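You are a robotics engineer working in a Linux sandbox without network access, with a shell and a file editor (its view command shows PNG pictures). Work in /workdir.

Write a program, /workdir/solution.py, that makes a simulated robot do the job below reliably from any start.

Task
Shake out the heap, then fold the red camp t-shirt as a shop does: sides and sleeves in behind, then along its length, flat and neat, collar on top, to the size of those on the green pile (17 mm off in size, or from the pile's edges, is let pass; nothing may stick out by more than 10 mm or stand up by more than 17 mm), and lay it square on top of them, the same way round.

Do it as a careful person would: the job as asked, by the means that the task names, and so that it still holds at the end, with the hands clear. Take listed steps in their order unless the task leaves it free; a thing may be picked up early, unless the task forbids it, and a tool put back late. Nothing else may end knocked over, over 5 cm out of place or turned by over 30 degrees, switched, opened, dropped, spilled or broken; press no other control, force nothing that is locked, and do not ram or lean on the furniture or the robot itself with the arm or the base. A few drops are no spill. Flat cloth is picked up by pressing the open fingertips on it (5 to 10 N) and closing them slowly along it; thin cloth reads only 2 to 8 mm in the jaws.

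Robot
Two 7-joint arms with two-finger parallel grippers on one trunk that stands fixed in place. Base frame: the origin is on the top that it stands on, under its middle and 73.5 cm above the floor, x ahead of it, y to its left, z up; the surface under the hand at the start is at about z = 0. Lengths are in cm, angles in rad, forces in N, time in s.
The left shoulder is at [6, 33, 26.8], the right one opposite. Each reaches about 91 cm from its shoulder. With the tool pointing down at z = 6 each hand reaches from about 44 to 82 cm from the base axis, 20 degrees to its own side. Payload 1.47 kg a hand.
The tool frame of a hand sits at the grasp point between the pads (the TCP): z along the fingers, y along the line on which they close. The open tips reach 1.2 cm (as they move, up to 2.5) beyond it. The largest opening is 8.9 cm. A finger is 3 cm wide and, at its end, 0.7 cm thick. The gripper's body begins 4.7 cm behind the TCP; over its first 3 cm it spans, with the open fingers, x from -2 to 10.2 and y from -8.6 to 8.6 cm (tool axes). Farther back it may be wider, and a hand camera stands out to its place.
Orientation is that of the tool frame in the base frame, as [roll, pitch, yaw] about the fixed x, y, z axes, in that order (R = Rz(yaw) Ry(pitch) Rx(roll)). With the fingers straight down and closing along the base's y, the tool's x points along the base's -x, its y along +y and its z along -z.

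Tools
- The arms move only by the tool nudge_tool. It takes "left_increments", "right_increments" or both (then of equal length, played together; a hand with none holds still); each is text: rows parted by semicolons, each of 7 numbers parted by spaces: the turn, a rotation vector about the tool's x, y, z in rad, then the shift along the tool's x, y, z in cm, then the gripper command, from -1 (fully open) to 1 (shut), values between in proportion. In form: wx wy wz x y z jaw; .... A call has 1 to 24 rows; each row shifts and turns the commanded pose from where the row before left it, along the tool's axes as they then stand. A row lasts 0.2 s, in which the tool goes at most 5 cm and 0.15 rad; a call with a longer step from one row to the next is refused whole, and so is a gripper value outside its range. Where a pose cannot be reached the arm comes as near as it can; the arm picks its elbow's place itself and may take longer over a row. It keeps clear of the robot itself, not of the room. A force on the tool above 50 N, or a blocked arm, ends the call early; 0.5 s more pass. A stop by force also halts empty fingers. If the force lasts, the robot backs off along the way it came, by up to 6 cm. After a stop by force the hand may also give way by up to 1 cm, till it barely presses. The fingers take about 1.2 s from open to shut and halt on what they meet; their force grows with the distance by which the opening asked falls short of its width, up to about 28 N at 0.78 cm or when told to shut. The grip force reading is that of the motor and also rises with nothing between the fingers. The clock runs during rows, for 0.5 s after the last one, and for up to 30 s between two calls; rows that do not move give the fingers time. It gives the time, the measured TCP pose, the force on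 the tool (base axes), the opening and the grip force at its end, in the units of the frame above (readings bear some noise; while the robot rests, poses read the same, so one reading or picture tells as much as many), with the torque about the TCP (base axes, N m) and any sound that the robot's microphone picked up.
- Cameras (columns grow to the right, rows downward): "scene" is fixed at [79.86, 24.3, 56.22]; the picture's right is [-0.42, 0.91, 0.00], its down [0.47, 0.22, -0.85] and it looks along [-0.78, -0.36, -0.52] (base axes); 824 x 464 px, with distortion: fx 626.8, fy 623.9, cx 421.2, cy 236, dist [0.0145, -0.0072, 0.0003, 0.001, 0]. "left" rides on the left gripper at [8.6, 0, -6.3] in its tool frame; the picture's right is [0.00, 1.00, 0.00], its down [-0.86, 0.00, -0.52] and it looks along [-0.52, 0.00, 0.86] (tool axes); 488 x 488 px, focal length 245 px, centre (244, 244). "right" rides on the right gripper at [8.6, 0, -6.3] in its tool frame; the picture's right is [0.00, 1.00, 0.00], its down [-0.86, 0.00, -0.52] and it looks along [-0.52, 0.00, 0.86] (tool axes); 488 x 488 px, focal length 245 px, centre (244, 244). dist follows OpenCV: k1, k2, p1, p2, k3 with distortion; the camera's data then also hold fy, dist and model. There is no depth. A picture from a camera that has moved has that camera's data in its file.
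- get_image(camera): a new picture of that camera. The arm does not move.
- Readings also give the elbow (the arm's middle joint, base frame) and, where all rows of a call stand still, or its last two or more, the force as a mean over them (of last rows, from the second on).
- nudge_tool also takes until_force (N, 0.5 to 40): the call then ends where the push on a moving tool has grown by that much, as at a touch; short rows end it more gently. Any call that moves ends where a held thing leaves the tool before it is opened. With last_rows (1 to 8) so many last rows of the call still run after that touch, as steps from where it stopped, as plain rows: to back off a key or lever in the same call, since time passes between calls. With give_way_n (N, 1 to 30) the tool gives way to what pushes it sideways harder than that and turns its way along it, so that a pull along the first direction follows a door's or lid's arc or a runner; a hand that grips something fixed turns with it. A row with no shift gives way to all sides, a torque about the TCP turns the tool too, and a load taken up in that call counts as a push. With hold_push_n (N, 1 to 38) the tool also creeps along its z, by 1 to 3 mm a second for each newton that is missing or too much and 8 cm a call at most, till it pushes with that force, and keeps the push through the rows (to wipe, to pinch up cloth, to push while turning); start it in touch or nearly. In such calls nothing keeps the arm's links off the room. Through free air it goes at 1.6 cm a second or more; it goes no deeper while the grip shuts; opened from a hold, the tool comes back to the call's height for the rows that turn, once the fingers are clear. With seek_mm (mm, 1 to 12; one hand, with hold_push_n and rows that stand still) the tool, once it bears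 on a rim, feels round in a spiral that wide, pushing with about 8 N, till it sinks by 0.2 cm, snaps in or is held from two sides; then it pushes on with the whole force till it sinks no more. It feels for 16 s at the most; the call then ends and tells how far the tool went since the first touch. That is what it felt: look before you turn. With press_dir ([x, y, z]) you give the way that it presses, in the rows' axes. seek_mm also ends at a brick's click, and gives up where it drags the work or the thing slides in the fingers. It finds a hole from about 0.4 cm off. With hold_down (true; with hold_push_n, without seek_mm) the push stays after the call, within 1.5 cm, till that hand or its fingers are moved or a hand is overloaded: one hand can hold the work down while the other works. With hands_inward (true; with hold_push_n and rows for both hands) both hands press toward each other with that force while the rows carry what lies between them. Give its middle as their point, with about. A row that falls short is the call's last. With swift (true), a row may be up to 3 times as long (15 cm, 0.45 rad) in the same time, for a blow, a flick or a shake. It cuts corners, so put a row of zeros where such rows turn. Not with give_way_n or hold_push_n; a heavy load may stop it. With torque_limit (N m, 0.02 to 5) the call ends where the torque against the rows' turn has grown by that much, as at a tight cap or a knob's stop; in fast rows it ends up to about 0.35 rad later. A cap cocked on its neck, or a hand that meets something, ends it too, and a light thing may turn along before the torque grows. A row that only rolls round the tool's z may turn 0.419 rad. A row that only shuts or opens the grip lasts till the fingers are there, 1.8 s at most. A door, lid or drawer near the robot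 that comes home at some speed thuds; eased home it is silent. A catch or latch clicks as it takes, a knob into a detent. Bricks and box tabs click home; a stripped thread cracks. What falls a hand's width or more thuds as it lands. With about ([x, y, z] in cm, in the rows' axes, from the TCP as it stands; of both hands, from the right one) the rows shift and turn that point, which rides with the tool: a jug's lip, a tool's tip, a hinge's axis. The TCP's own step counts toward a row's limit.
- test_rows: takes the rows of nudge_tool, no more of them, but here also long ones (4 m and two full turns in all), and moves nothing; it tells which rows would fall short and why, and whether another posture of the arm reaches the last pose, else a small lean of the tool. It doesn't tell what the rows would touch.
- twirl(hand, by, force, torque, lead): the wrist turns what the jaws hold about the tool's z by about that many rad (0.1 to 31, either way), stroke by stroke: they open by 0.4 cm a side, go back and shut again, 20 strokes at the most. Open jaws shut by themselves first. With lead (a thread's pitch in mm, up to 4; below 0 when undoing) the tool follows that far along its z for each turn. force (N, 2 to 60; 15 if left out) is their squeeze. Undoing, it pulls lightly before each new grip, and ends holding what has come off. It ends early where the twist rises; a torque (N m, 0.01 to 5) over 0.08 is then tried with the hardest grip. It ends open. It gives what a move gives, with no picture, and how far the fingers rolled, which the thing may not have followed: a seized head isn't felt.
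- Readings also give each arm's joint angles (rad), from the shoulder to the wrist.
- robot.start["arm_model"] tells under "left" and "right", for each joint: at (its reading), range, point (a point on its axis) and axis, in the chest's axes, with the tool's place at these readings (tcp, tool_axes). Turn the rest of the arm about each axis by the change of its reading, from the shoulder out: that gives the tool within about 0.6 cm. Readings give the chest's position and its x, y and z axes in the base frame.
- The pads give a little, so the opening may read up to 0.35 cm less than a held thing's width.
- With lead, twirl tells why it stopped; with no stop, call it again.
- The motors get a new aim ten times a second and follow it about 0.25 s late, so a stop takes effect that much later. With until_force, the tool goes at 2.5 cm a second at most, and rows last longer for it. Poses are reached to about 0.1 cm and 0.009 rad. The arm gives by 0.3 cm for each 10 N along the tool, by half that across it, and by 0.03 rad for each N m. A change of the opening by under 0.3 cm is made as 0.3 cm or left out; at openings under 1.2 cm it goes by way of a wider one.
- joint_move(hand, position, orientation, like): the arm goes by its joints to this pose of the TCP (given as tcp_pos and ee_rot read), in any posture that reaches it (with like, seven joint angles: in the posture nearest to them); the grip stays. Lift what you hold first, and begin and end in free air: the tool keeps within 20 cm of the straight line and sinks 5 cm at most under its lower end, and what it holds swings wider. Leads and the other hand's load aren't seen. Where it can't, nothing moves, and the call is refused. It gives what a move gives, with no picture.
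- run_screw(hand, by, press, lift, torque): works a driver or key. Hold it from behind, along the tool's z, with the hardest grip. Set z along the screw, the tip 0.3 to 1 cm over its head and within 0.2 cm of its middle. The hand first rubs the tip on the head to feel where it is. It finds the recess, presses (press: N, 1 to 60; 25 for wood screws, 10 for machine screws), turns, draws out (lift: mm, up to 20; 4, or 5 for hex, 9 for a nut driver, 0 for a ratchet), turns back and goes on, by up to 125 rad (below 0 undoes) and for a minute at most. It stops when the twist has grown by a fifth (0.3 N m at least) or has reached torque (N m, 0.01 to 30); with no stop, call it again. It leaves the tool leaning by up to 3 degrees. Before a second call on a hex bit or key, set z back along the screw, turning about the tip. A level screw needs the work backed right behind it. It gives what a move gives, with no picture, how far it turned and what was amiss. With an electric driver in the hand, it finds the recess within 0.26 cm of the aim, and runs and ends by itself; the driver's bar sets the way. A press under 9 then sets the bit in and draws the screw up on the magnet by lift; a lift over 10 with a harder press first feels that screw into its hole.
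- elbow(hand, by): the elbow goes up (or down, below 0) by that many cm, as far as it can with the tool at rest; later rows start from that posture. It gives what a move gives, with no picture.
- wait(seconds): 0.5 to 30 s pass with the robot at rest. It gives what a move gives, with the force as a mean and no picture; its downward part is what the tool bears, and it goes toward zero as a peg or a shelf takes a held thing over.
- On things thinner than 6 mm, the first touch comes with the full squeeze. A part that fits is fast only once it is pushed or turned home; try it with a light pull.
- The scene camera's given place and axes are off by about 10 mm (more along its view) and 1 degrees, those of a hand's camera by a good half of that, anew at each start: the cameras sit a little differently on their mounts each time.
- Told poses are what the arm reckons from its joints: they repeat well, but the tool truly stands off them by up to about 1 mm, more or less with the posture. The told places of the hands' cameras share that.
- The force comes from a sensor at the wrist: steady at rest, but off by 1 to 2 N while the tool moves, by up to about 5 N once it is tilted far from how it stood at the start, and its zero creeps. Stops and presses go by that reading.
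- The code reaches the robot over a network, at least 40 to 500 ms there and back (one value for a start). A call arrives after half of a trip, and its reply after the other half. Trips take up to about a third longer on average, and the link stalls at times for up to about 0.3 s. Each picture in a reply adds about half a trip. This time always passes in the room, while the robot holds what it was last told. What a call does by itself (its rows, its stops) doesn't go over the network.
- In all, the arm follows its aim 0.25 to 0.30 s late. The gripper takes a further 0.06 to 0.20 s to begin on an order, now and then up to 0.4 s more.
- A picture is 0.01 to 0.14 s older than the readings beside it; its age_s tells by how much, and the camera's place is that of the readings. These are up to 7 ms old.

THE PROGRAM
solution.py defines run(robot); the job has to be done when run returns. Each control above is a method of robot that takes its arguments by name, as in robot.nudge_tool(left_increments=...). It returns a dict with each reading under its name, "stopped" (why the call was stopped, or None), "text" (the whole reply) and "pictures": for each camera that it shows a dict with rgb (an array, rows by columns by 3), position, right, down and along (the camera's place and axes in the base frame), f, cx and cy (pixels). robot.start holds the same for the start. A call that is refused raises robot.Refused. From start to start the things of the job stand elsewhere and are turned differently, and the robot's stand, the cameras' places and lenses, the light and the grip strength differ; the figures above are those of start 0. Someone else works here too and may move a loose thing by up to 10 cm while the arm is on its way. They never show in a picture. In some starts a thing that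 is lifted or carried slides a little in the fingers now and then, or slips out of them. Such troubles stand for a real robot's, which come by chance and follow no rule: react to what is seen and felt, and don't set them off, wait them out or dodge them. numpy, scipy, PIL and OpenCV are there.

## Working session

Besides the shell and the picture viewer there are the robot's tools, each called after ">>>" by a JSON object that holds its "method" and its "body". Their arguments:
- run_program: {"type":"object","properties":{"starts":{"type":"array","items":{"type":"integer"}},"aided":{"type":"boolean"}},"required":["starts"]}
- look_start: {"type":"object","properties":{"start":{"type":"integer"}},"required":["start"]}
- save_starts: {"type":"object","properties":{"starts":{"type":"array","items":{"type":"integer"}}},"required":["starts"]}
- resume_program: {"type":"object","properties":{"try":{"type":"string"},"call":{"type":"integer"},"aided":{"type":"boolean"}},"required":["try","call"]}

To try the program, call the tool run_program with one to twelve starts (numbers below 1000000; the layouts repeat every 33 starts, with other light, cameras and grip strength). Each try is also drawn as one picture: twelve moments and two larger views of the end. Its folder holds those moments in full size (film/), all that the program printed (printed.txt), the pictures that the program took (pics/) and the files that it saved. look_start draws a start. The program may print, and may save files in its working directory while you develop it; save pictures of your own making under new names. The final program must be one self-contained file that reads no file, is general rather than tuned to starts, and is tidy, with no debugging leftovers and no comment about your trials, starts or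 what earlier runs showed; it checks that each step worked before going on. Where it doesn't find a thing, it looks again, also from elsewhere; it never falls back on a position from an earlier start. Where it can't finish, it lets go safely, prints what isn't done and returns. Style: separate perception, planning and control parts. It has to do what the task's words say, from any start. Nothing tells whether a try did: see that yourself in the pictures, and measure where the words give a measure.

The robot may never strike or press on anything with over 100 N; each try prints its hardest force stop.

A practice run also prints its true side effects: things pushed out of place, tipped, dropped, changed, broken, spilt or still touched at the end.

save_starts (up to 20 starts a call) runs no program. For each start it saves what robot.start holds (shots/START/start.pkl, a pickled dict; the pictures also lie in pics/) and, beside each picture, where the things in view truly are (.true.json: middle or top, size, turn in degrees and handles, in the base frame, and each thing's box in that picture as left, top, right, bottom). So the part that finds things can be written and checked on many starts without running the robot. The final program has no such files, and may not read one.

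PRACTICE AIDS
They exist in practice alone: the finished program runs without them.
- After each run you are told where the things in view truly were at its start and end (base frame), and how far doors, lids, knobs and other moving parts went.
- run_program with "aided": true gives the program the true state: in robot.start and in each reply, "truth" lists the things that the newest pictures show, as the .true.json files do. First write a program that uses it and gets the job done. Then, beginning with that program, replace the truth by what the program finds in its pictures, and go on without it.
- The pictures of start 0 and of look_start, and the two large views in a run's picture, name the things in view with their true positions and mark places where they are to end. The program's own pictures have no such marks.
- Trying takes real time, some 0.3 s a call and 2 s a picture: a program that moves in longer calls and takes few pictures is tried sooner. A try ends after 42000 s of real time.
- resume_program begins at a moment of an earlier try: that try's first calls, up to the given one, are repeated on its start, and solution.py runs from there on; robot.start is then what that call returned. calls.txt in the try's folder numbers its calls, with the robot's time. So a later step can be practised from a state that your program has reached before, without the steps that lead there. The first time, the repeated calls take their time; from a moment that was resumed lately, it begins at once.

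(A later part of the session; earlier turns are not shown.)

```bash
cd /workdir && cat src/d2_moves.py
```

```text
# ---------------------------------------------------------------- planning: grips and paths

CORNER_HANG, HEM_HANG = 32.0, 40.0  # how far the shirt hangs down from two far corners, and from its hem
PACKET_HANG, SCOOP = 16.0, rad(22)  # the packet is gripped this far from its fold, with the fingers leaning in
SHOULDER_LINE = LENGTH - 0.6  # how far the corners of a flat strip's collar end lie from its hem
UNHOOK = [(0.7, 0.3), (1.5, 0.8), (4.5, 0.8), (5.0, 5.0)]  # how the fingers come out from under the packet


@dataclass
class Pinch:
    """Where the open fingers press on the cloth, and how far the hand travels while they shut."""
    xy: np.ndarray
    travel: np.ndarray
    yaw: float
    gap: float
    lean: np.ndarray
    hover: float
    floor: float = 0.0

    def above(self, hand, z):
        return pose_at(hand, self.xy, self.floor + z, self.yaw, self.gap, self.lean)

    def shut(self, hand):
        return self.above(hand, 0.3).shifted(self.travel[:2], gap=0.0)


def edge_pinch(edge, inward, yaw, inset, hover=0.6, scoop=0.0):
    """The inner finger holds the cloth down while the outer one sweeps its edge up against it."""
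    gap = inset + 1.5
    travel = np.array([*inward * (gap / 2 - 0.15), -0.3 * gap * math.sin(scoop)])
    return Pinch(edge + inward * (inset - gap / 2), travel, yaw, gap, inward * scoop, hover)


def corner_pinch(hand, corner, yaw, depth, floor=0.0):
    """Both fingers gather the cloth behind a corner; a leaning hand closes where they stand level."""
    tip, inward = corner
    xy = tip + inward * (2.0 + depth)
    if np.linalg.norm(reach_lean(hand, [*xy, floor], NO_LEAN)) > rad(4):
        yaw = near_angle(easy_yaw(hand, xy), yaw, math.pi)
    return Pinch(xy, np.array([*0.6 * direction(yaw), 0.0]), yaw, 4.0, NO_LEAN, 1.2, floor)


def side_scoops(cloth, box, along, pitch, depth):
    """Pinches that reach under both sides of a folded shirt."""
    pinches = {}
    for hand in HANDS:
        edge = cloth.edge(box.at(0, along), box.outward(hand))
        pinch = edge_pinch(edge, -box.outward(hand), camera_yaw(hand, edge, box.ahead), 3.1 + depth, 1.5, SCOOP)
        pinches[hand] = replace(pinch, lean=pinch.lean + box.ahead * pitch)
    return pinches


@dataclass
class Move:
    """Pinches, and the legs that follow from the poses in which the hands then are."""
    pinches: dict
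    path: Callable

    def overhead(self):
        return {hand: pinch.above(hand, CLEAR_HEIGHT) for hand, pinch in self.pinches.items()}

    def hover(self, z=0.0):
        return {hand: pinch.above(hand, pinch.hover + z) for hand, pinch in self.pinches.items()}

    def preview(self):
        held = {hand: pinch.shut(hand) for hand, pinch in self.pinches.items()}
        return [self.hover(), held] + self.path(held)

    def suits_wrists(self):
        return all(abs(wrist_turn(hand, pose)) < 3.0 for leg in self.preview() for hand, pose in leg.items())


def arc(held, ends, rise, steps=10):
    """Legs over half an ellipse from the held poses to the end poses, as a fold needs them."""
    def pose(hand, share):
        start, end = held[hand], ends[hand]
        plain = start.blend(end, share)
        xy = start.xy + (end.xy - start.xy) * (1 - math.cos(math.pi * share)) / 2
        z = plain.tip[2] + rise * np.linalg.norm(end.xy - start.xy) / 2 * math.sin(math.pi * share)
        return pose_at(hand, xy, z, plain.yaw, 0.0, plain.lean)

    return [{hand: pose(hand, (i + 1) / steps) for hand in held} for i in range(steps)]


def line_yaws(places, site):
    """Yaws that close across the line between two places and keep the wrists in range on to the site."""
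    line = heading(places[LEFT] - places[RIGHT])
    turn = near_angle(heading(perp(site.ahead)) - line, 0.0, 2 * math.pi)
    return {hand: near_angle(line, (easy_yaw(hand, xy) + easy_yaw(hand, site.at(SIDE[hand] * 16, 6)) - turn) / 2, math.pi)
            for hand, xy in places.items()}


def line_poses(site, held, width, along, z):
    """Both hands on a line across the site, turned along with the cloth that they hold."""
    across = heading(perp(site.ahead))
    turn = near_angle(across - heading(held[LEFT].xy - held[RIGHT].xy), 0.0, 2 * math.pi)
    poses = {}
    for hand in HANDS:
        yaw, easy = near_angle(across, held[hand].yaw + turn, math.pi), easy_yaw(hand, site.at(SIDE[hand] * 18, 12))
        poses[hand] = pose_at(hand, site.at(SIDE[hand] * width / 2, along), z,
                              yaw if abs(yaw - easy) < 2.3 else near_angle(yaw, easy, math.pi))
    return poses


def hoist(site, hang):
    """The path that lifts what two hands hold until it hangs free over the site."""
    def path(held):
        width = np.linalg.norm(held[LEFT].xy - held[RIGHT].xy)
        return [{hand: moved(hand, pose, z=7) for hand, pose in held.items()},
                line_poses(site, held, width, 22, hang + 9)]

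    return path


def parted(held, width):
    """The two hands at least this far apart."""
    span = held[LEFT].xy - held[RIGHT].xy
    spare = max(width - np.linalg.norm(span), 0.0) / 2
    return {hand: moved(hand, pose, SIDE[hand] * spare * unit(span)) for hand, pose in held.items()}


def lay_legs(site, held, width, hang):
    """Legs that lay the hanging cloth down toward the robot and draw it a little, to smooth it."""
    return [line_poses(site, held, width - less, along, z)
            for less, along, z in [(0.8, hang + 4, hang + 3), (0.8, hang, hang - 2), (0.8, 4, 3), (1.8, 0, 0.8)]]


def sweep_off(way):
    """How opening fingers leave an edge that they have laid down: how far out and how far up."""
    return [(-0.6, 0.0), (way, 0.0), (way + 1, 3.0)]


def retreats(hand, pose, way, steps, room):
    """Ways for an opening hand to leave the cloth by the given steps; the last one goes straight up."""
    *sweeps, upward = ([{hand: moved(hand, pose, share * out * way, up, gap=2.0)} for out, up in steps]
                       for share in (1.0, 0.6, 0.3, 0.0))
    return [*filter(room.admits, sweeps), upward]


def corner_lifts(corners, site, hang, depth):
    """Ways to take two corners and hang the shirt from them."""
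    corners = dict(zip(HANDS, sorted(corners, key=lambda corner: -site.local(corner[0])[0])))
    yaws = line_yaws({hand: tip for hand, (tip, _) in corners.items()}, site)
    for turn in (0.0, 0.8, -0.8):
        yield Move({hand: corner_pinch(hand, corners[hand], yaws[hand] + turn * SIDE[hand], depth) for hand in HANDS},
                   hoist(site, hang))


def hem_lifts(cloth, hem, site, depth):
    """Ways to take the hem beside its corners and hang the shirt from it."""
    edges = {}
    for hand in HANDS:
        out = perp(hem.ahead) * SIDE[hand] * np.sign(hem.ahead @ site.ahead)
        edges[hand] = cloth.edge(cloth.edge(hem.at(0, 2), out) - 1.8 * out, -hem.ahead)
    yaws = line_yaws(edges, site)
    for flipped in ((), (RIGHT,), (LEFT,)):
        turned = {hand: yaw - (hand in flipped) * math.copysign(math.pi, yaw - easy_yaw(hand, edges[hand]))
                  for hand, yaw in yaws.items()}
        yield Move({hand: edge_pinch(edges[hand], hem.ahead, turned[hand], 3.0 + depth) for hand in HANDS},
                   hoist(site, HEM_HANG))


def bundle_lifts(cloth, way, site, room, depth):
    """Ways for one hand, the right one if it can, to take a tip and to lift the shirt clear over the site."""
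    for hand in (RIGHT, LEFT):
        for (corner, floor), turn in product(room.first_grips(cloth, way, hand), (0.0, 0.8, -0.8)):
            easy = (easy_yaw(hand, corner[0]) + easy_yaw(hand, site.at(0, 14))) / 2

            def path(held, hand=hand, easy=easy):
                yaw = near_angle(heading(perp(site.ahead)), (held[hand].yaw + 2 * easy) / 3, math.pi)
                return [{hand: moved(hand, held[hand], z=14)}, {hand: pose_at(hand, site.at(8, 15), 56, yaw)}]

            yaw = near_angle(heading(corner[1]) + turn, easy, math.pi)
            yield Move({hand: corner_pinch(hand, corner, yaw, depth, floor)}, path)


def trail_legs(site, yaw):
    return [{RIGHT: pose_at(RIGHT, site.at(across, 16), z, yaw)} for across, z in [(30, 52), (-20, 5), (-28, 2)]]


def put_down_legs(hand, pose, site):
    """Legs that bring whatever one hand still holds back onto the table."""
    yaw = easy_yaw(hand, site.at(0, 15))
    return [{hand: moved(hand, pose, z=max(0.0, 30 - pose.tip[2]))}] + [
        {hand: pose_at(hand, site.at(SIDE[hand] * across, 15), z, yaw)} for across, z in [(-8, 54), (14, 3)]]


def tip_lifts(corner, holding, site, depth):
    """Ways for the left hand to take the far tip of what the right one holds, and to hang the shirt from both."""
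    yaw = line_yaws({LEFT: corner[0], RIGHT: holding.xy}, site)[LEFT]
    for turn in (0.0, 0.8, -0.8):
        yield Move({LEFT: corner_pinch(LEFT, corner, yaw + turn, depth)},
                   lambda held: hoist(site, CORNER_HANG)({**held, RIGHT: holding}))


def cuff_place(cloth, frame, side, start, room):
    """The first place on a sleeve's edge, from start toward the hem, that lies on the table and clear of the pile."""
    out = frame.outward(side)
    places = np.array([cloth.edge(start - down * frame.ahead, out, 0.8) for down in np.arange(0, 7, 1.5)])
    spare = np.minimum(sample(room.to_edge, places) - 0.5, sample(room.to_pile, places + 2.2 * out) - 1.8)
    return places[np.argmax(np.minimum(spare, 0))]


def sleeve_pulls(cloth, spread, room, depth):
    """Ways to draw both sleeves out to where they belong."""
    frame, edges, goals = spread.frame(), {}, {}
    for hand in HANDS:
        start = sleeve_tip(cloth, spread, hand) - 1.5 * frame.ahead
        edges[hand] = cuff_place(cloth, frame, hand, start, room)
        down = (start - edges[hand]) @ frame.ahead
        goals[hand] = spread.at(SIDE[hand] * (22.6 - 0.75 * down), max(30.6 - down, frame.local(edges[hand])[1] - 2.0))

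    def path(held):
        return [{hand: moved(hand, pose, z=0.7) for hand, pose in held.items()},
                {hand: pose_at(hand, goals[hand], 0.7, pose.yaw) for hand, pose in held.items()}]

    for camera in (frame.ahead, -frame.ahead):
        yield Move({hand: edge_pinch(edge, -frame.outward(hand), camera_yaw(hand, edge, camera),
                                     np.clip(abs(frame.local(edge)[0]) - HALF_WIDTH, 1.7, 2.2) + depth)
                    for hand, edge in edges.items()}, path)


def side_folds(cloth, spread, side, parts, half_width, room, depth):
    """Ways to fold the named parts of one side over the back, the best one first.

    Where the robot is in the way, the hand at the hem grips farther up and leans its wrist away.
    """
    frame, alone = spread.frame(), len(parts) == 1
    out, line = frame.outward(side), frame.at(SIDE[side] * half_width, 0)
    cuff = cuff_place(cloth, frame, side, spread.at(SIDE[side] * SLEEVE_TIP[0], SLEEVE_TIP[1] - 0.7), room)
    for hands, (along, pitch), tilt in product(((side, other(side)), (other(side), side)),
                                               ((3.0, 0), (5.0, 0), (5.0, 14), (8.0, 14)), (1.0, 0.5, 0.0)):
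        hem = cloth.edge(spread.at(SIDE[side] * HALF_WIDTH, along), out)
        # edge, inset and lean; then at the end: height, slack and added lean
        plans = {"sleeve": (cuff, 2.2, NO_LEAN, 1.9, 0.4 if alone else 0.8, out * rad(15) * tilt),
                 "hem": (hem, 1.8, -frame.ahead * rad(pitch), 1.6, -1.0 if alone else 1.7 - 0.2 * along, out * rad(30) * tilt)}
        shares = {hand: plans[part] for hand, part in zip(hands, parts)}

        def path(held, shares=shares):
            ends = {hand: Pose(np.array([*(held[hand].xy + out * (2 * (line - held[hand].xy) @ out + slack)), z]),
                               held[hand].yaw, lean + added, 0.0)
                    for hand, (_, _, lean, z, slack, added) in shares.items()}
            return arc(held, ends, 0.7)

        yield Move({hand: replace(edge_pinch(edge, -out, camera_yaw(hand, edge, frame.ahead), inset + depth), lean=lean)
                    for hand, (edge, inset, lean, *_) in shares.items()}, path)


def overhang(strip, room):
    """How far the strip's shoulders reach beyond the table's edge."""
    shoulders = [strip.end(-1) + SHOULDER_LINE * strip.ahead + 7.5 * strip.outward(hand) for hand in HANDS]
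    return -sample(room.to_edge, shoulders).min()


def draws_ahead(strip, room):
    """How far to draw the strip ahead so that its packet lies on the table and clear of the shoulders, best first."""
    def cramp(draw):
        sides = np.array([strip.end(-1) + draw * strip.ahead + 9.5 * strip.outward(hand) for hand in HANDS])
        near = 30.0 - min(np.linalg.norm(side - SHOULDER[hand]) for hand, side in zip(HANDS, sides))
        over = 1.0 - sample(room.to_edge, sides + 18 * strip.ahead).min()
        return max(near, 0) + 3 * max(over, 0) + 3 * max(24 - sides[:, 0].mean(), 0) + 0.2 * draw

    return sorted([0, *range(3, 26, 2)], key=cramp)[:6]


def strip_pleats(cloth, strip, room, depth):
    """Ways to draw the strip to where it is best folded and then to take its shoulders back onto the table."""
    back = overhang(strip, room) + 2.5
    along = SHOULDER_LINE - max(back + 1.0, 8.0) - strip.length / 2
    for draw, pitch in product(draws_ahead(strip, room), (0, -8, 8)):
        def path(held, draw=draw):
            return [carry_poses(strip, strip, held, ahead, z, 0, 0) for ahead, z in
                    [(0, 1.0), (draw, 1.0), (draw - 3, 3.5), (-back + 2, 3.5), (-back, 1.5)]]

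        yield Move(side_scoops(cloth, strip, along, rad(pitch), depth), path)


def length_folds(cloth, strip, room, depth):
    """Ways to fold the collar end over the hem so that the packet is as long as the pile; a pleat is drawn out first."""
    ahead, hem = strip.ahead, Frame(strip.end(-1), strip.ahead)
    edges = {hand: cloth.edge(cloth.edge(strip.end(1) - 5 * ahead, strip.outward(hand)) - 1.8 * strip.outward(hand), ahead, 0.5)
             for hand in HANDS}
    pleat = SHOULDER_LINE - np.mean([hem.local(edge)[1] for edge in edges.values()])
    crease = LENGTH - 1.5 - room.pile.length
    draws = sorted(draws_ahead(strip, room), key=lambda draw: draw * (pleat > 2))
    for cameras, draw, tilt in product(((LEFT, RIGHT), (RIGHT, RIGHT), (LEFT, LEFT)), draws, (20, 10)):
        # a camera between the hands needs their wrists farther apart
        leans = {hand: -strip.outward(hand) * rad(9) * (cameras[0] == cameras[1]) for hand in HANDS}

        def path(held, draw=draw, tilt=tilt, leans=leans):
            starts = {hand: moved(hand, pose, ahead * (draw + pleat), 1.0 if draw else 0.0) for hand, pose in held.items()}
            ends = {}
            for hand, pose in held.items():
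                across, along = hem.local(pose.xy)
                end = hem.at(across, draw + 2 * crease - along - pleat)
                ends[hand] = Pose(np.array([*end, 1.6]), pose.yaw, leans[hand] + ahead * rad(tilt), 0.0)
            legs = arc(starts, ends, 0.85, 14)
            return [starts] + legs if draw else legs[min(max(round(pleat / 2), 0), 3):]

        yield Move({hand: replace(edge_pinch(edge, -ahead, camera_yaw(hand, edge, strip.outward(camera)), 3.0 + depth, 1.2),
                                  lean=leans[hand]) for (hand, edge), camera in zip(edges.items(), cameras)}, path)


def carry_poses(frame, packet, held, along, z, pitch, roll):
    """The hands as they gripped the packet, were it at frame and shifted along it; their wrists stay apart."""
    turn = near_angle(heading(frame.ahead) - heading(packet.ahead), 0.0, 2 * math.pi)
    lean, poses = frame.ahead * pitch + perp(frame.ahead) * roll, {}
    for hand in (LEFT, RIGHT):
        wanted = lean - frame.outward(hand) * SCOOP
        xy = frame.at(*(packet.local(held[hand].xy) + [0, along]))
        poses[hand] = pose_at(hand, xy, z, held[hand].yaw + turn, 0.0, wanted)
        lean = lean + poses[hand].lean - wanted
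    return poses


def packet_lifts(cloth, packet, depth):
    """Ways to scoop up the packet by its sides, near the collar, and to let it hang."""
    def path(held):
        return [carry_poses(packet, packet, held, along, z, 0, 0) for along, z in
                [(5, 8), (PACKET_HANG - 3, PACKET_HANG - 1), (PACKET_HANG - 3, PACKET_HANG + 10)]]

    for pitch in (0, -8, 8):
        yield Move(side_scoops(cloth, packet, packet.length / 2 - PACKET_HANG, rad(pitch), depth), path)


def stackings(packet, held, pile):
    """Paths that lay the hanging packet on the pile, from its fold on; held is where it was gripped."""
    for pitch in (0, -15, 15, -30):
        for roll in (0, -15, 15):
            yield [carry_poses(pile, packet, held, along, PILE_TOP + z, rad(pitch), rad(roll)) for along, z in
                   [(PACKET_HANG, PACKET_HANG + 4), (PACKET_HANG, PACKET_HANG + 1), (1.9, 5.4), (-0.1, 1.3)]]


def pat_places(pile):
    """Where the stacked shirt is patted flat, from the chest outward."""
    return [pile.at(across * way, along) for along, way in [(-2.0, 1), (-7.3, -1), (3.5, 1), (9.0, -1)]
            for across in (-6.3, 0.0, 6.3)]


def pat_poses(hand, pile, places):
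    """A hand's poses level with the pile's top; a leaning hand is turned so that its fingertips stand level."""
    easy = easy_yaw(hand, pile.centre)
    upright = all(not reach_lean(hand, [*xy, PILE_TOP], NO_LEAN).any() for xy in places)
    yaw = near_angle(heading(pile.ahead), easy, math.pi)
    return [pose_at(hand, xy, PILE_TOP, yaw if upright else easy_yaw(hand, xy), 3.0) for xy in places]
```

```bash
cd /workdir && cat src/c_things.py src/e_control.py
```

```text
# ---------------------------------------------------------------- perception: pile and shirt

PILE_TOP = 5.1

# The outline of the flat shirt: across from its middle, and along from the hem.
HALF_WIDTH, LENGTH = 15.6, 42.0
SLEEVE_TIP = np.array([24.8, 32.0])
OUTLINE = dense(mirrored([[HALF_WIDTH, 0.0], [HALF_WIDTH, 26.0], [19.2, 24.4], SLEEVE_TIP, [13.4, 38.1],
                          [5.3, 41.1], [4.5, LENGTH], [1.8, 41.1]]))


@dataclass
class Frame:
    """A place on the map with a direction; across counts to the left of ahead."""
    centre: np.ndarray
    ahead: np.ndarray

    def outward(self, hand):
        return SIDE[hand] * perp(self.ahead)

    def at(self, across, along):
        return self.centre + across * perp(self.ahead) + along * self.ahead

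    def local(self, xy):
        return (xy - self.centre) @ np.array([perp(self.ahead), self.ahead]).T


@dataclass
class Box(Frame):
    width: float
    length: float

    def mask(self):
        return (np.abs(self.local(GRID)) < np.array([self.width, self.length]) / 2).all(-1)

    def corners(self):
        return np.array([self.at(a * self.width / 2, b * self.length / 2) for a, b in product((1, -1), repeat=2)])

    def end(self, which):
        """The middle of the end that lies ahead (1) or behind (-1)."""
        return self.at(0, which * self.length / 2)

    def size_error(self, model):
        return max(abs(self.width - model.width), abs(self.length - model.length))


@dataclass
class Cloth:
    """A shirt on the map: all of it, its white print, and whether the picture holds all of it."""
    mask: np.ndarray
    printed: np.ndarray
    whole: bool

    def middle(self):
        return GRID[self.mask].mean(0)

    def shows_front(self):
        return area(self.printed) > 9.0

    def edge(self, point, outward, band=1.2):
        """The outermost place of the cloth on the line through a point."""
        offsets = GRID[self.mask] - point
        offsets = offsets[np.abs(offsets @ perp(outward)) < band]
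        if not len(offsets):
            raise Setback("the shirt is not where it should be")
        return point + outward * (np.percentile(offsets @ outward, 99) + 0.2)

    def corner(self, merit):
        """The outline's point that is best in merit and sharpness, and the way into the cloth."""
        points, kernel = outline(self.mask), disc(3.5).astype(np.float32)
        bluntness = sample(cv2.filter2D(self.mask.astype(np.float32), -1, kernel / kernel.sum()), points)
        tip = points[np.argmax(merit(points) - 20 * bluntness)]
        return tip, unit(GRID[self.mask & (distance_map(tip) < 4)].mean(0) - tip)

    def box(self, ahead, play):
        """The tightest box round the cloth that points within play of the given way."""
        points = GRID[self.mask][::3]

        def box_for(turn, trim):
            axes = np.array([perp(direction(turn)), direction(turn)])
            low, high = np.percentile(points @ axes.T, [trim, 100 - trim], axis=0)
            return Box((low + high) / 2 @ axes, axes[1], *(high - low) * 100 / (100 - 2 * trim))

        turns = heading(ahead) + np.arange(-play, play + 1e-6, rad(0.5))
        sizes = [box.width * box.length for box in (box_for(turn, 2.0) for turn in turns)]
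        return box_for(turns[np.argmin(ndimage.gaussian_filter1d(sizes, 3))], 0.4)

    def straight_edges(self, box):
        """A folded shirt's right side, left side and fold in its box, each as places (along it, outward)."""
        across, along = box.local(outline(self.mask)).T
        sides, end = np.abs(along) < box.length / 2 - 3, np.abs(across) < box.width / 2 - 2.5
        edges = [(sides & (across < 0), -along, -across), (sides & (across > 0), along, across),
                 (end & (along > 0), -across, along)]
        if any(part.sum() < 10 for part, _, _ in edges):
            raise Setback("the folded shirt has no straight edges")
        return [(run[part], out[part]) for part, run, out in edges]

    def folded_box(self, ahead):
        """The box of a folded shirt whose collar points roughly against the given way."""
        box = self.box(ahead, rad(30))
        skew = np.mean([np.polyfit(run, out, 1)[0] for run, out in self.straight_edges(box)])
        return self.box(direction(heading(box.ahead) + skew), 0.0)

    def toward_print(self):
        return GRID[self.printed].mean(0) - self.middle()

    def jut(self, box):
        """How far anything sticks out beyond a folded shirt's straight edges."""
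        return max(np.percentile(out, 99) - np.median(out) for _, out in self.straight_edges(box))


def emblems(pale, dyed):
    """The broad pale patches that the dyed cloth surrounds for the most part."""
    patches = grow(shrink(pale, 0.6), 1.0)
    count, labels = cv2.connectedComponents(patches.astype(np.uint8))
    rims = np.where(ndimage.binary_fill_holes(pale & patches) | patches, 0, ndimage.maximum_filter(labels, 7))
    shares = np.bincount(rims.ravel(), dyed.ravel(), count) / np.maximum(np.bincount(rims.ravel(), minlength=count), 1)
    return patches & (shares > 0.5)[labels]


def find_cloth(view, z, colour, within):
    """The largest patch of red or green cloth, taken to lie at height z; None where there is none."""
    tint, seen = view.from_above(view.tint(), z)
    pallor, _ = view.from_above(view.pallor(), z)
    dyed = (tint > RED if colour == "red" else tint < GREEN) & seen & within
    dyed &= largest_patch(grow(shrink(dyed, 0.4), 1.0))
    pale = (pallor > PALE) & seen & ~dyed
    mask = ndimage.binary_fill_holes(dyed | (grow(pale, 0.4) & grow(emblems(pale, dyed), 4.0) & hull(dyed)))
    mask = largest_patch(shrink(grow(mask, 0.4), 0.4))
    if area(mask) < 60:
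        return None
    return Cloth(mask, pale & shrink(mask, 0.6), not (grow(mask, 0.6) & ~seen).any())


def find_hem(cloth, outward):
    """The hem's middle and the way into the body, where the cloth ends in a hem on the given side."""
    a, b = (cloth.corner(lambda points: points @ (outward + side * perp(outward)))[0] for side in (1, -1))
    inward, width = perp(unit(b - a)), np.linalg.norm(b - a)
    hem = Frame((a + b) / 2, -np.sign(inward @ outward) * inward)
    across, along = hem.local(outline(cloth.mask)).T
    rim = along[(np.abs(across) < width / 2 - 4) & (along < 12)]
    cuts = [across[np.abs(along - depth) < 0.3] for depth in (4, 11, 18)]
    if not (24 < width < 35 and len(rim) and all(len(cut) for cut in cuts)):
        return None
    tube = all(26 < np.ptp(cut) < 34 and abs(cut.max() + cut.min()) < 10 for cut in cuts)
    return hem if tube and np.ptp(rim) < 2.0 else None


@dataclass
class Spread:
    """The spread shirt: the middle of its hem, and the steps for 1 cm across and along it."""
    hem: np.ndarray
    axes: np.ndarray

    def at(self, across, along):
        return self.hem + np.array([across, along]) @ self.axes

    def frame(self):
        return Frame(self.hem, unit(self.axes[1]))


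def fit_spread(cloth, hem, table):
    """Lays the flat shirt's outline on the cloth; also gives the share of the body's outline that fits."""
    depth = clearance(cloth.mask)

    def spread_of(x):
        along = direction(x[2])
        return Spread(x[:2], np.array([(1 + x[3]) * perp(along) + x[5] * along, (1 + x[4]) * along]))

    def misfit(x):
        spread = spread_of(x)
        return np.concatenate([sample(depth, spread.hem + points @ spread.axes, -20.0), 12 * x[3:]])

    guess = np.array([*hem.centre, heading(hem.ahead), 0, 0, 0])
    points = OUTLINE[sample(table, hem.centre + OUTLINE @ spread_of(guess).axes) > 0.5]
    for tolerance in (2.0, 0.7, 0.3):
        guess = least_squares(misfit, guess, loss="cauchy", f_scale=tolerance, x_scale=[1, 1] + [0.05] * 4).x
    body = (points[:, 1] < 22) | (np.abs(points[:, 0]) < 9)
    return spread_of(guess), float(np.mean(np.abs(misfit(guess)[:-3][body]) < 1.0))


def sleeve_tip(cloth, spread, side):
    frame = spread.frame()
    way = frame.outward(side) + 0.3 * frame.ahead
    return cloth.corner(lambda points: 1.5 * points @ way - 50 * (frame.local(points)[:, 1] < 22))[0]


def sleeve_cover(cloth, spread, table):
    """How much of its place on the table the less spread sleeve covers, between 0 and 1."""
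    corners = np.array([[HALF_WIDTH, 26.5], [19.0, 25.2], SLEEVE_TIP - [0.6, 0.2], [HALF_WIDTH, 36.2]])
    inside = np.vstack([dense(corners.mean(0) + (corners - corners.mean(0)) * share, 0.5) for share in (1.0, 0.8, 0.6)])
    return min(sample(cloth.mask | ~table, spread.hem + inside * [side, 1] @ spread.axes).mean() for side in (1, -1))


def find_strip(cloth, ahead):
    """The box of the shirt with its sides folded in, on the line through the middles of its two ends."""
    box = cloth.box(ahead, rad(20))
    hem, shoulders = (sum(cloth.edge(box.at(0, along), box.outward(hand), 2.5) for hand in HANDS) / 2
                      for along in (4 - box.length / 2, box.length / 2 - 8))
    axis = unit(shoulders - hem)
    box = cloth.box(axis, 0.0)
    return replace(box, centre=hem + axis * ((box.centre - hem) @ axis))


def half_widths(cloth, frame, side):
    """How far a folded side lies from the shirt's middle, from the hem to the shoulder."""
    return np.array([abs(frame.local(cloth.edge(frame.at(0, along), frame.outward(side)))[0]) for along in range(2, 35, 2)])


# ---------------------------------------------------------------- control

WIDEST = 8.9


class Arms:
    """Moves the hands through poses and notices stops and poses that were not reached."""

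    def __init__(self, robot):
        self.robot, self.reply = robot, robot.start
        self.asked = {hand: self.gap(hand) if self.gap(hand) > 1.5 else 0.0 for hand in HANDS}

    def time(self):
        return self.reply["t"]

    def gap(self, hand):
        return self.reply[hand + "_finger_gap"]

    def force(self, hand):
        return np.array(self.reply[hand + "_wrist_force"], float)

    def pose(self, hand):
        """The measured pose, with the opening that was last asked for."""
        axes = Rotation.from_euler("xyz", self.reply[hand + "_ee_rot"]).as_matrix()
        tip = np.array(self.reply[hand + "_tcp_pos"], float) + FINGER * axes[:, 2]
        lean = unit(axes[:2, 2]) * math.acos(min(1.0, -axes[2, 2]))
        wound = easy_yaw(hand, tip) + SIDE[hand] * self.reply[hand + "_joint angles"][6]
        yaw = near_angle(heading(-(leaning(lean).T @ axes)[:2, 0]), wound, 2 * math.pi)
        return Pose(tip, yaw, lean, self.asked[hand])

    def poses(self, hands):
        return {hand: self.pose(hand) for hand in hands}

    def track(self, legs, step, turn):
        """Each hand's poses, row by row. A leg maps hands to poses and may name its least "rows"."""
        track = {hand: [self.pose(hand)] for hand in HANDS if any(hand in leg for leg in legs)}
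        for leg in legs:
            spans = {hand: (poses[-1], leg.get(hand, poses[-1])) for hand, poses in track.items()}
            rows = max([leg.get("rows", 1)] + [a.rows_to(b, step, turn) for a, b in spans.values()])
            for hand, (a, b) in spans.items():
                track[hand] += [a.blend(b, (i + 1) / rows) for i in range(rows)]
        return track

    @staticmethod
    def increments(track, first, last):
        def row(a, b):
            axes = a.axes()
            numbers = [*Rotation.from_matrix(axes.T @ b.axes()).as_rotvec(), *(axes.T @ (b.tcp() - a.tcp())),
                       np.clip(1 - 2 * b.gap / WIDEST, -1, 1)]
            return " ".join(f"{number:.5f}" for number in numbers)

        return {hand + "_increments": ";".join(map(row, poses[first:last], poses[first + 1:last + 1]))
                for hand, poses in track.items()}

    def can_reach(self, legs):
        track = self.track([{hand: leg[hand] for hand in HANDS if hand in leg} for leg in legs], 200.0, 1.6)
        reply = self.robot.test_rows(**self.increments(track, 0, 24))
        return not any("fall short" in key for key in reply)

    def move(self, legs, step=4.6, turn=0.14, slack=1.5, **options):
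        """Runs the legs; returns False where until_force ended them."""
        track = self.track(legs, step, turn)
        count = len(next(iter(track.values()))) - 1
        share = math.ceil(count / math.ceil(count / 24))
        for first in range(0, count, share):
            last = min(first + share, count)
            try:
                self.reply = self.robot.nudge_tool(**self.increments(track, first, last), **options)
            except self.robot.Refused as refusal:
                raise Setback(str(refusal)) from refusal
            self.asked.update({hand: poses[last].gap for hand, poses in track.items()})
            if self.reply["stopped"]:
                if "until_force" in options and "left the tool" not in self.reply["stopped"]:
                    return False
                raise Setback(self.reply["stopped"])
            for hand, poses in track.items():
                if np.linalg.norm(self.pose(hand).tip - poses[last].tip) > slack:
                    raise Setback(f"the {hand} hand did not reach its place")
        return True

    def swing(self, hand, pose):
        """Takes a hand to a pose by the joints, elbow up, unless the arm finds no way."""
        try:
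            self.reply = self.robot.joint_move(hand=hand, position=pose.tcp().tolist(), like=posture(hand, pose),
                                               orientation=Rotation.from_matrix(pose.axes()).as_euler("xyz").tolist())
        except self.robot.Refused:
            return
        if self.reply["stopped"]:
            raise Setback(self.reply["stopped"])

    def raise_elbows(self):
        for hand in HANDS:
            if abs(self.reply[hand + "_joint angles"][2]) > 0.8:
                with suppress(self.robot.Refused):
                    self.reply = self.robot.elbow(hand=hand, by=25)

    def picture(self, hand):
        return self.robot.get_image(camera=hand)["pictures"][hand]


class Hands(Arms):
    """The gestures with cloth: pinching, carrying, shaking, stretching and letting go."""

    def shut(self):
        return [hand for hand in HANDS if self.asked[hand] == 0]

    def empty(self):
        return [hand for hand in self.shut() if self.gap(hand) < 0.12]

    def travel(self, leg):
        """Takes the free hands up and on to the given poses, or else aside; tells whether they got there."""
        self.raise_elbows()
        free = self.poses(hand for hand in HANDS if hand not in self.shut())
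        low = {hand: moved(hand, pose, z=CLEAR_HEIGHT - pose.tip[2])
               for hand, pose in free.items() if pose.tip[2] < CLEAR_HEIGHT - 2}
        if low:
            with suppress(Setback):
                self.move([low], slack=math.inf)
        goals = {hand: leg.get(hand) or parked(hand) for hand in sorted(free, key=lambda hand: (hand in leg, -free[hand].tip[2]))}

        def away():
            return {hand: pose for hand, pose in goals.items() if self.pose(hand).rows_to(pose, 1.5, 0.1) > 1}

        for first in (True, False, False):
            for hand, pose in away().items():
                self.swing(hand, pose)
            if first and len(away()) == 2:  # each arm may stand in the other's way
                self.swing(LEFT, parked(LEFT))
        return not any(hand in leg for hand in away())

    def first_reachable(self, paths):
        for legs in paths:
            if self.can_reach(legs):
                return legs
        raise OutOfReach("the arms do not reach")

    def take(self, moves):
        """Pinches the cloth for the first move that is within reach, and gives that move's path."""
        for move in moves:
            if move.suits_wrists() and self.travel(move.overhead()) and self.can_reach(move.preview()):
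                break
        else:
            raise OutOfReach("the arms do not reach")
        self.move([move.hover(3.5), {"rows": 3, **move.hover()}])
        if any(self.force(hand)[2] > 6 for hand in move.pinches):
            raise Setback("a finger has met something hard")
        now = self.poses(move.pinches)
        shut = {hand: replace(pose, tip=pose.tip + move.pinches[hand].travel, gap=0.0) for hand, pose in now.items()}
        self.move([{"rows": 5, **now}, {"rows": 6, **shut}, {"rows": 1}], hold_push_n=7, slack=math.inf)
        held = self.poses(move.pinches)
        if self.empty() or any(self.gap(hand) > 1.6 for hand in held):
            self.open(held)
            raise Miss("the fingers did not get hold of the cloth")
        return move.path(held)

    def carry(self, legs, **options):
        finished = self.move(legs, **{"slack": 4.0, **options})
        if self.empty():
            raise Setback("the shirt slipped out of the fingers")
        return finished

    def shake(self, stroke):
        up = self.poses(self.shut())
        down = {hand: moved(hand, pose, z=-stroke) for hand, pose in up.items()}
        self.carry([down, {"rows": 1}, up, {"rows": 1}] * 2, step=14.0, turn=0.4, swift=True)

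    def width(self):
        return float(np.linalg.norm(self.pose(LEFT).xy - self.pose(RIGHT).xy))

    def stretch(self, goals, force):
        """Parts the hands toward their goals, but only until the cloth between them is just taut."""
        across, slack_forces = unit(self.pose(LEFT).xy - self.pose(RIGHT).xy), self.force(RIGHT) - self.force(LEFT)
        for _ in range(5):
            pull = (self.force(RIGHT) - self.force(LEFT) - slack_forces)[:2] @ across / 2
            if pull > 0.8 or self.carry([goals], step=0.4, until_force=force):
                return

    def open(self, hands):
        """Opens the fingers where they are and lifts them off."""
        now = self.poses(hands)
        self.move([{"rows": 3, **{hand: pose.shifted(z=0.2, gap=3.0) for hand, pose in now.items()}},
                   {hand: moved(hand, pose, z=3.0, gap=3.0) for hand, pose in now.items()}], step=1.6, slack=math.inf)

    def pat(self, hand, pose):
        """Presses the fingertips lightly on a place; tells whether it was within reach."""
        above, near = ({hand: moved(hand, pose, z=z)} for z in (5.0, 2.4))
        if self.pose(hand).tip[2] > CLEAR_HEIGHT - 2:
            self.travel({hand: moved(hand, pose, z=CLEAR_HEIGHT - pose.tip[2])})
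        if not self.can_reach([above, {hand: pose}]):
            return False
        self.move([above, near], step=3.0)
        self.move([{hand: pose.shifted(z=-0.3)}], step=0.5, until_force=9)
        self.move([above], step=3.0)
        return True

    def release(self, options):
        """Opens the fingers a little and takes them off the cloth, each hand by the first of its ways that it reaches."""
        ways = [next(filter(self.can_reach, each[:-1]), each[-1]) for each in options]
        first, *rest = ({hand: pose for part in parts for hand, pose in part.items()} for parts in zip(*ways))
        with suppress(Setback):  # a way that ends early is made up for when the hands rise
            self.move([{"rows": 3, **first}, *rest], step=1.6, slack=math.inf)
```

```bash
cd /workdir && cat dev/wrap.py dev/cap.py dev/sv.py dev/ev.sh dev/lg.sh; dev/ev.sh 038
```

```text
_run, _Job = run, Job
class Cap(Exception): pass
class Job(_Job):
    def real(s): return _tm.time()-s.hands.robot.t0
    def survey(s):
        super().survey(); r=s.hands.robot
        r.notes.update(mounts=s.mounts,table=np.packbits(s.table))
    def note(s):
        s.hands.robot.notes.update(pile=vars(s.room.pile),airing=vars(s.airing),folding=s.folding and vars(s.folding))
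    def lay_flat(s):
        s.note(); super().lay_flat()
    def open_out(s):
        s.note()
        if s.real()>NEW_CAP: raise Cap
        super().open_out()
    def shirt(s,*a,**k):
        if s.real()>CAP: raise Cap
        return super().shirt(*a,**k)
    def demand(s,what,error,limit):
        print(f"{what}: {error:.1f} cm off")
        if STRICT: return super().demand(what,error,limit)
    def flat_shirt(s,*a):
        c,share=super().flat_shirt(*a)
        if s.spread and _sys._getframe(1).f_code.co_name=="smooth_out": print(f"laid out: {share:.2f} sleeves {sleeve_cover(c,s.spread,s.table):.2f}, length {np.linalg.norm(s.spread.axes[1]):.3f}")
        return c,share
    def release(s,ways,steps):
        if _sys._getframe(1).f_code.co_name in("fold_parts","fold_length","stack"): s.peek(list(ways))
        super().release(ways,steps)
    def peek(s,hands):
        for h in hands: s.hands.picture(h)
    def scan(s,xy,height,turn,base):
        for k in (0,-1,1):
            hand=LEFT if xy[1]>14 else RIGHT
            s.hands.travel({hand:view_pose(hand,xy+k*base*perp(direction(turn)),height,SIDE[hand]*math.pi+turn)}); s.hands.picture(hand)
    def stack(s,depth):
        super().stack(depth); s.note()
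    def inspect(s):
        super().inspect(); P=s.room.pile
        if SCAN: s.scan(P.centre,38,heading(P.ahead),9)
def run(robot):
    global print
    robot=Spy(robot); print=lambda *a: robot.log("##",*a)
    try: _run(robot)
    except Cap: print("CAP")
    except Exception:
        import traceback; print("CRASH",traceback.format_exc())
    finally: _pk.dump(robot.rec,open("rec.pkl","wb"))
NEW_CAP,CAP,STRICT,SCAN=5500,10500,False,True
from sh import *
"calibrated top views of runs: sv.py COLS WIDTH run[:first[:last]] ..."
cols=int(sys.argv[1]); ims=[]
for a in sys.argv[2:]:
    d,*rg=a.split(':'); d='/workdir/runs/'+d.replace('_','_start'); lo,hi=([int(x) for x in rg]+[0,9999][len(rg):])
    rec=pickle.load(open(d+'/rec.pkl','rb')); M=rec[0].get('notes',{}).get('mounts'); L=list(looks(d))
    for i,(f,r,t) in enumerate(L):
        lab=d.split('start')[-1]+' #'+str(r['n'])
        if 'survey' in r['tag'] or not lo<=r['n']<=hi: continue
        if i+1<len(L) and L[i+1][1]['n']<=r['n']+2 and L[i+1][1]['tag']==r['tag'] and r['cam']!='scene' and t and L[i+1][2] and L[i+1][2]['own_corners']==t['own_corners'] and not os.environ.get('ALL'): continue
        if r['cam']=='scene':
            im=cv2.imread(f); im=cv2.resize(im,(600,338)); im=np.pad(im,((0,202),(0,0),(0,0))); cv2.putText(im,lab,(5,22),0,0.7,(255,255,255),2); ims.append(im); continue
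        v=View(r['cam'],load(f),M[r['cam']])
        if v.axes[2,2]>-0.6 or v.eye[2]<35:
            im=np.pad(cv2.resize(cv2.imread(f),(540,540)),((0,0),(0,60),(0,0))); cv2.putText(im,lab,(5,22),0,0.7,(255,255,255),2); ims.append(im); continue
        if 'pile' in r['tag']: continue
        im=top(v,t,lab) if v.eye[2]>48.5 else top(v,t,lab,half=(16.2,18),res=0.06,z=6.6 if t and t['top_z']>6.5 else 1.8)
        g=[q for q in r['truth'] or [] if 'green' in q['name'] and q['centre'][2]>3]
        if g and v.eye[2]<48.5:
            B=Box(np.array(g[0]['centre'][:2]),direction(rad(g[0]['yaw']+90)),18.9,22.9)
            Q=np.array([B.at(a*9.45,b*11.45) for a,b in((1,1),(1,-1),(-1,-1),(-1,1))])
            cv2.polylines(im,[((Q-v.eye[:2]+[16.2,18])[:,::-1]/0.06).round().astype(np.int32)],True,(255,255,0),1)
        ims.append(im)
mont(ims,cols,min(600,1900//cols),'/workdir/dev/m.png')
#!/bin/bash
# ev.sh RUN : events of every try with call number and robot time
for d in /workdir/runs/$1*; do s=${d##*start}; echo "== $s (L$((s%33)))"; awk '/^\[[0-9]/{n=substr($1,2)+0; if(match($0,/t=[0-9]+/)) t=substr($0,RSTART+2,RLENGTH-2)} /^##/{m=substr($0,4); sub(/ cm off/,"",m); sub(/; the commanded.*/,"",m); if(m~/^Starting again/){sub(/Starting again: /,"",m); printf "!! #%d t%d %s\n",n,t,substr(m,1,110)} else printf "%s; ",substr(m,1,120)} END{print ""}' $d/log.txt; done
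#!/bin/bash
# lg.sh RUN FROM TO : compact log
awk -v a=$2 -v b=$3 '/^\[[0-9]/{n=substr($1,2)+0} n>=a&&n<=b' /workdir/runs/${1/_/_start}/log.txt | sed -E 's/ real=[0-9]+//; s/it found no way.*//; s/\(1 is at the shoulder\)//g; s/the commanded pose.*//; s/\| l \[2[67]\.[0-9],4[67]\.[0-9],30\.[0-9]\][^|]*//; s/\| r \[2[67]\.[0-9],-4[67]\.[0-9],30\.[0-9]\][^|S]*//' | cut -c1-${W:-260}
== 101 (L2)
laid out: 1.00 sleeves 0.50, length 1.037; laid out: 1.00 sleeves 0.56, length 1.002; the first side: 0.7; the width: 0.3; an edge: 0.2; the size: 1.1; an edge: 0.4; the size: 0.6; the place: 0.7; The red shirt lies folded on the green pile.; 
== 103 (L4)
!! #141 t292 the shirt lies on its back
laid out: 1.00 sleeves 0.60, length 1.042; laid out: 1.00 sleeves 0.64, length 1.023; the first side: 0.5; the width: 0.4; an edge: 0.4; the size: 2.3; an edge: 1.5; the size: 2.1; the place: 1.6; The red shirt lies folded on the green pile.; 
== 111 (L12)
!! #43 t90 the arms do not reach
laid out: 1.00 sleeves 0.57, length 1.030; laid out: 1.00 sleeves 0.67, length 1.021; the first side: 0.8; the width: 0.5; an edge: 0.5; the size: 2.8; an edge: 1.1; the size: 4.0; the place: 2.9; The red shirt lies folded on the green pile.; 
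== 113 (L14)
laid out: 1.00 sleeves 0.83, length 1.020; laid out: 1.00 sleeves 0.95, length 1.006; the first side: 0.4; the width: 0.5; an edge: 0.5; the size: 0.1; an edge: 0.5; the size: 0.4; the place: 0.6; The red shirt lies folded on the green pile.; 
== 114 (L15)
!! #155 t316 a finger has met something hard
laid out: 1.00 sleeves 0.40, length 1.031; laid out: 0.99 sleeves 0.62, length 1.002; the first side: 0.8; the width: 0.4; an edge: 0.9; the size: 2.7; an edge: 0.5; the size: 2.3; the place: 1.5; The red shirt lies folded on the green pile.; 
== 116 (L17)
laid out: 1.00 sleeves 0.41, length 1.031; laid out: 1.00 sleeves 0.72, length 0.981; the first side: 1.0; the width: 1.7; an edge: 0.7; the size: 2.3; an edge: 0.7; the size: 2.2; the place: 1.4; The red shirt lies folded on the green pile.; 
== 117 (L18)
laid out: 1.00 sleeves 0.60, length 1.018; laid out: 1.00 sleeves 0.73, length 1.025; the first side: 0.4; the width: 1.4; an edge: 1.3; the size: 1.3; an edge: 0.8; the size: 2.5; the place: 1.6; The red shirt lies folded on the green pile.; 
== 119 (L20)
laid out: 1.00 sleeves 0.63, length 1.048; laid out: 1.00 sleeves 0.75, length 1.027; the first side: 0.4; the width: 0.2; an edge: 0.3; the size: 1.5; an edge: 0.4; the size: 1.4; the place: 1.2; The red shirt lies folded on the green pile.; 
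== 120 (L21)
laid out: 1.00 sleeves 0.49, length 1.047; laid out: 1.00 sleeves 0.54, length 1.013; the first side: 0.6; the width: 0.1; an edge: 0.2; the size: 0.5; an edge: 0.3; the size: 0.5; the place: 0.9; The red shirt lies folded on the green pile.; 
== 124 (L25)
laid out: 1.00 sleeves 0.58, length 1.027; laid out: 1.00 sleeves 0.75, length 1.027; the first side: 0.9; the width: 0.6; an edge: 0.8; the size: 3.3; an edge: 0.6; the size: 3.3; the place: 1.9; The red shirt lies folded on the green pile.; 
== 129 (L30)
laid out: 1.00 sleeves 0.46, length 1.037; laid out: 1.00 sleeves 0.62, length 1.014; the first side: 1.2; the width: 0.1; an edge: 0.4; the size: 1.1; an edge: 0.8; the size: 0.6; the place: 0.7; The red shirt lies folded on the green pile.; 
== 130 (L31)
laid out: 0.99 sleeves 0.79, length 1.037; laid out: 0.99 sleeves 0.96, length 1.014; the first side: 1.3; the width: 0.3; an edge: 0.5; the size: 0.7; an edge: 0.8; the size: 1.5; the place: 2.5; The red shirt lies folded on the green pile.; 
```

```bash
cd /workdir && python3 dev/sv.py 4 038_124:200:400 && cp dev/m.png /tmp/a.png && python3 dev/sv.py 4 038_114:370:520 && cp dev/m.png /tmp/b.png
```

```text
(no output)
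```

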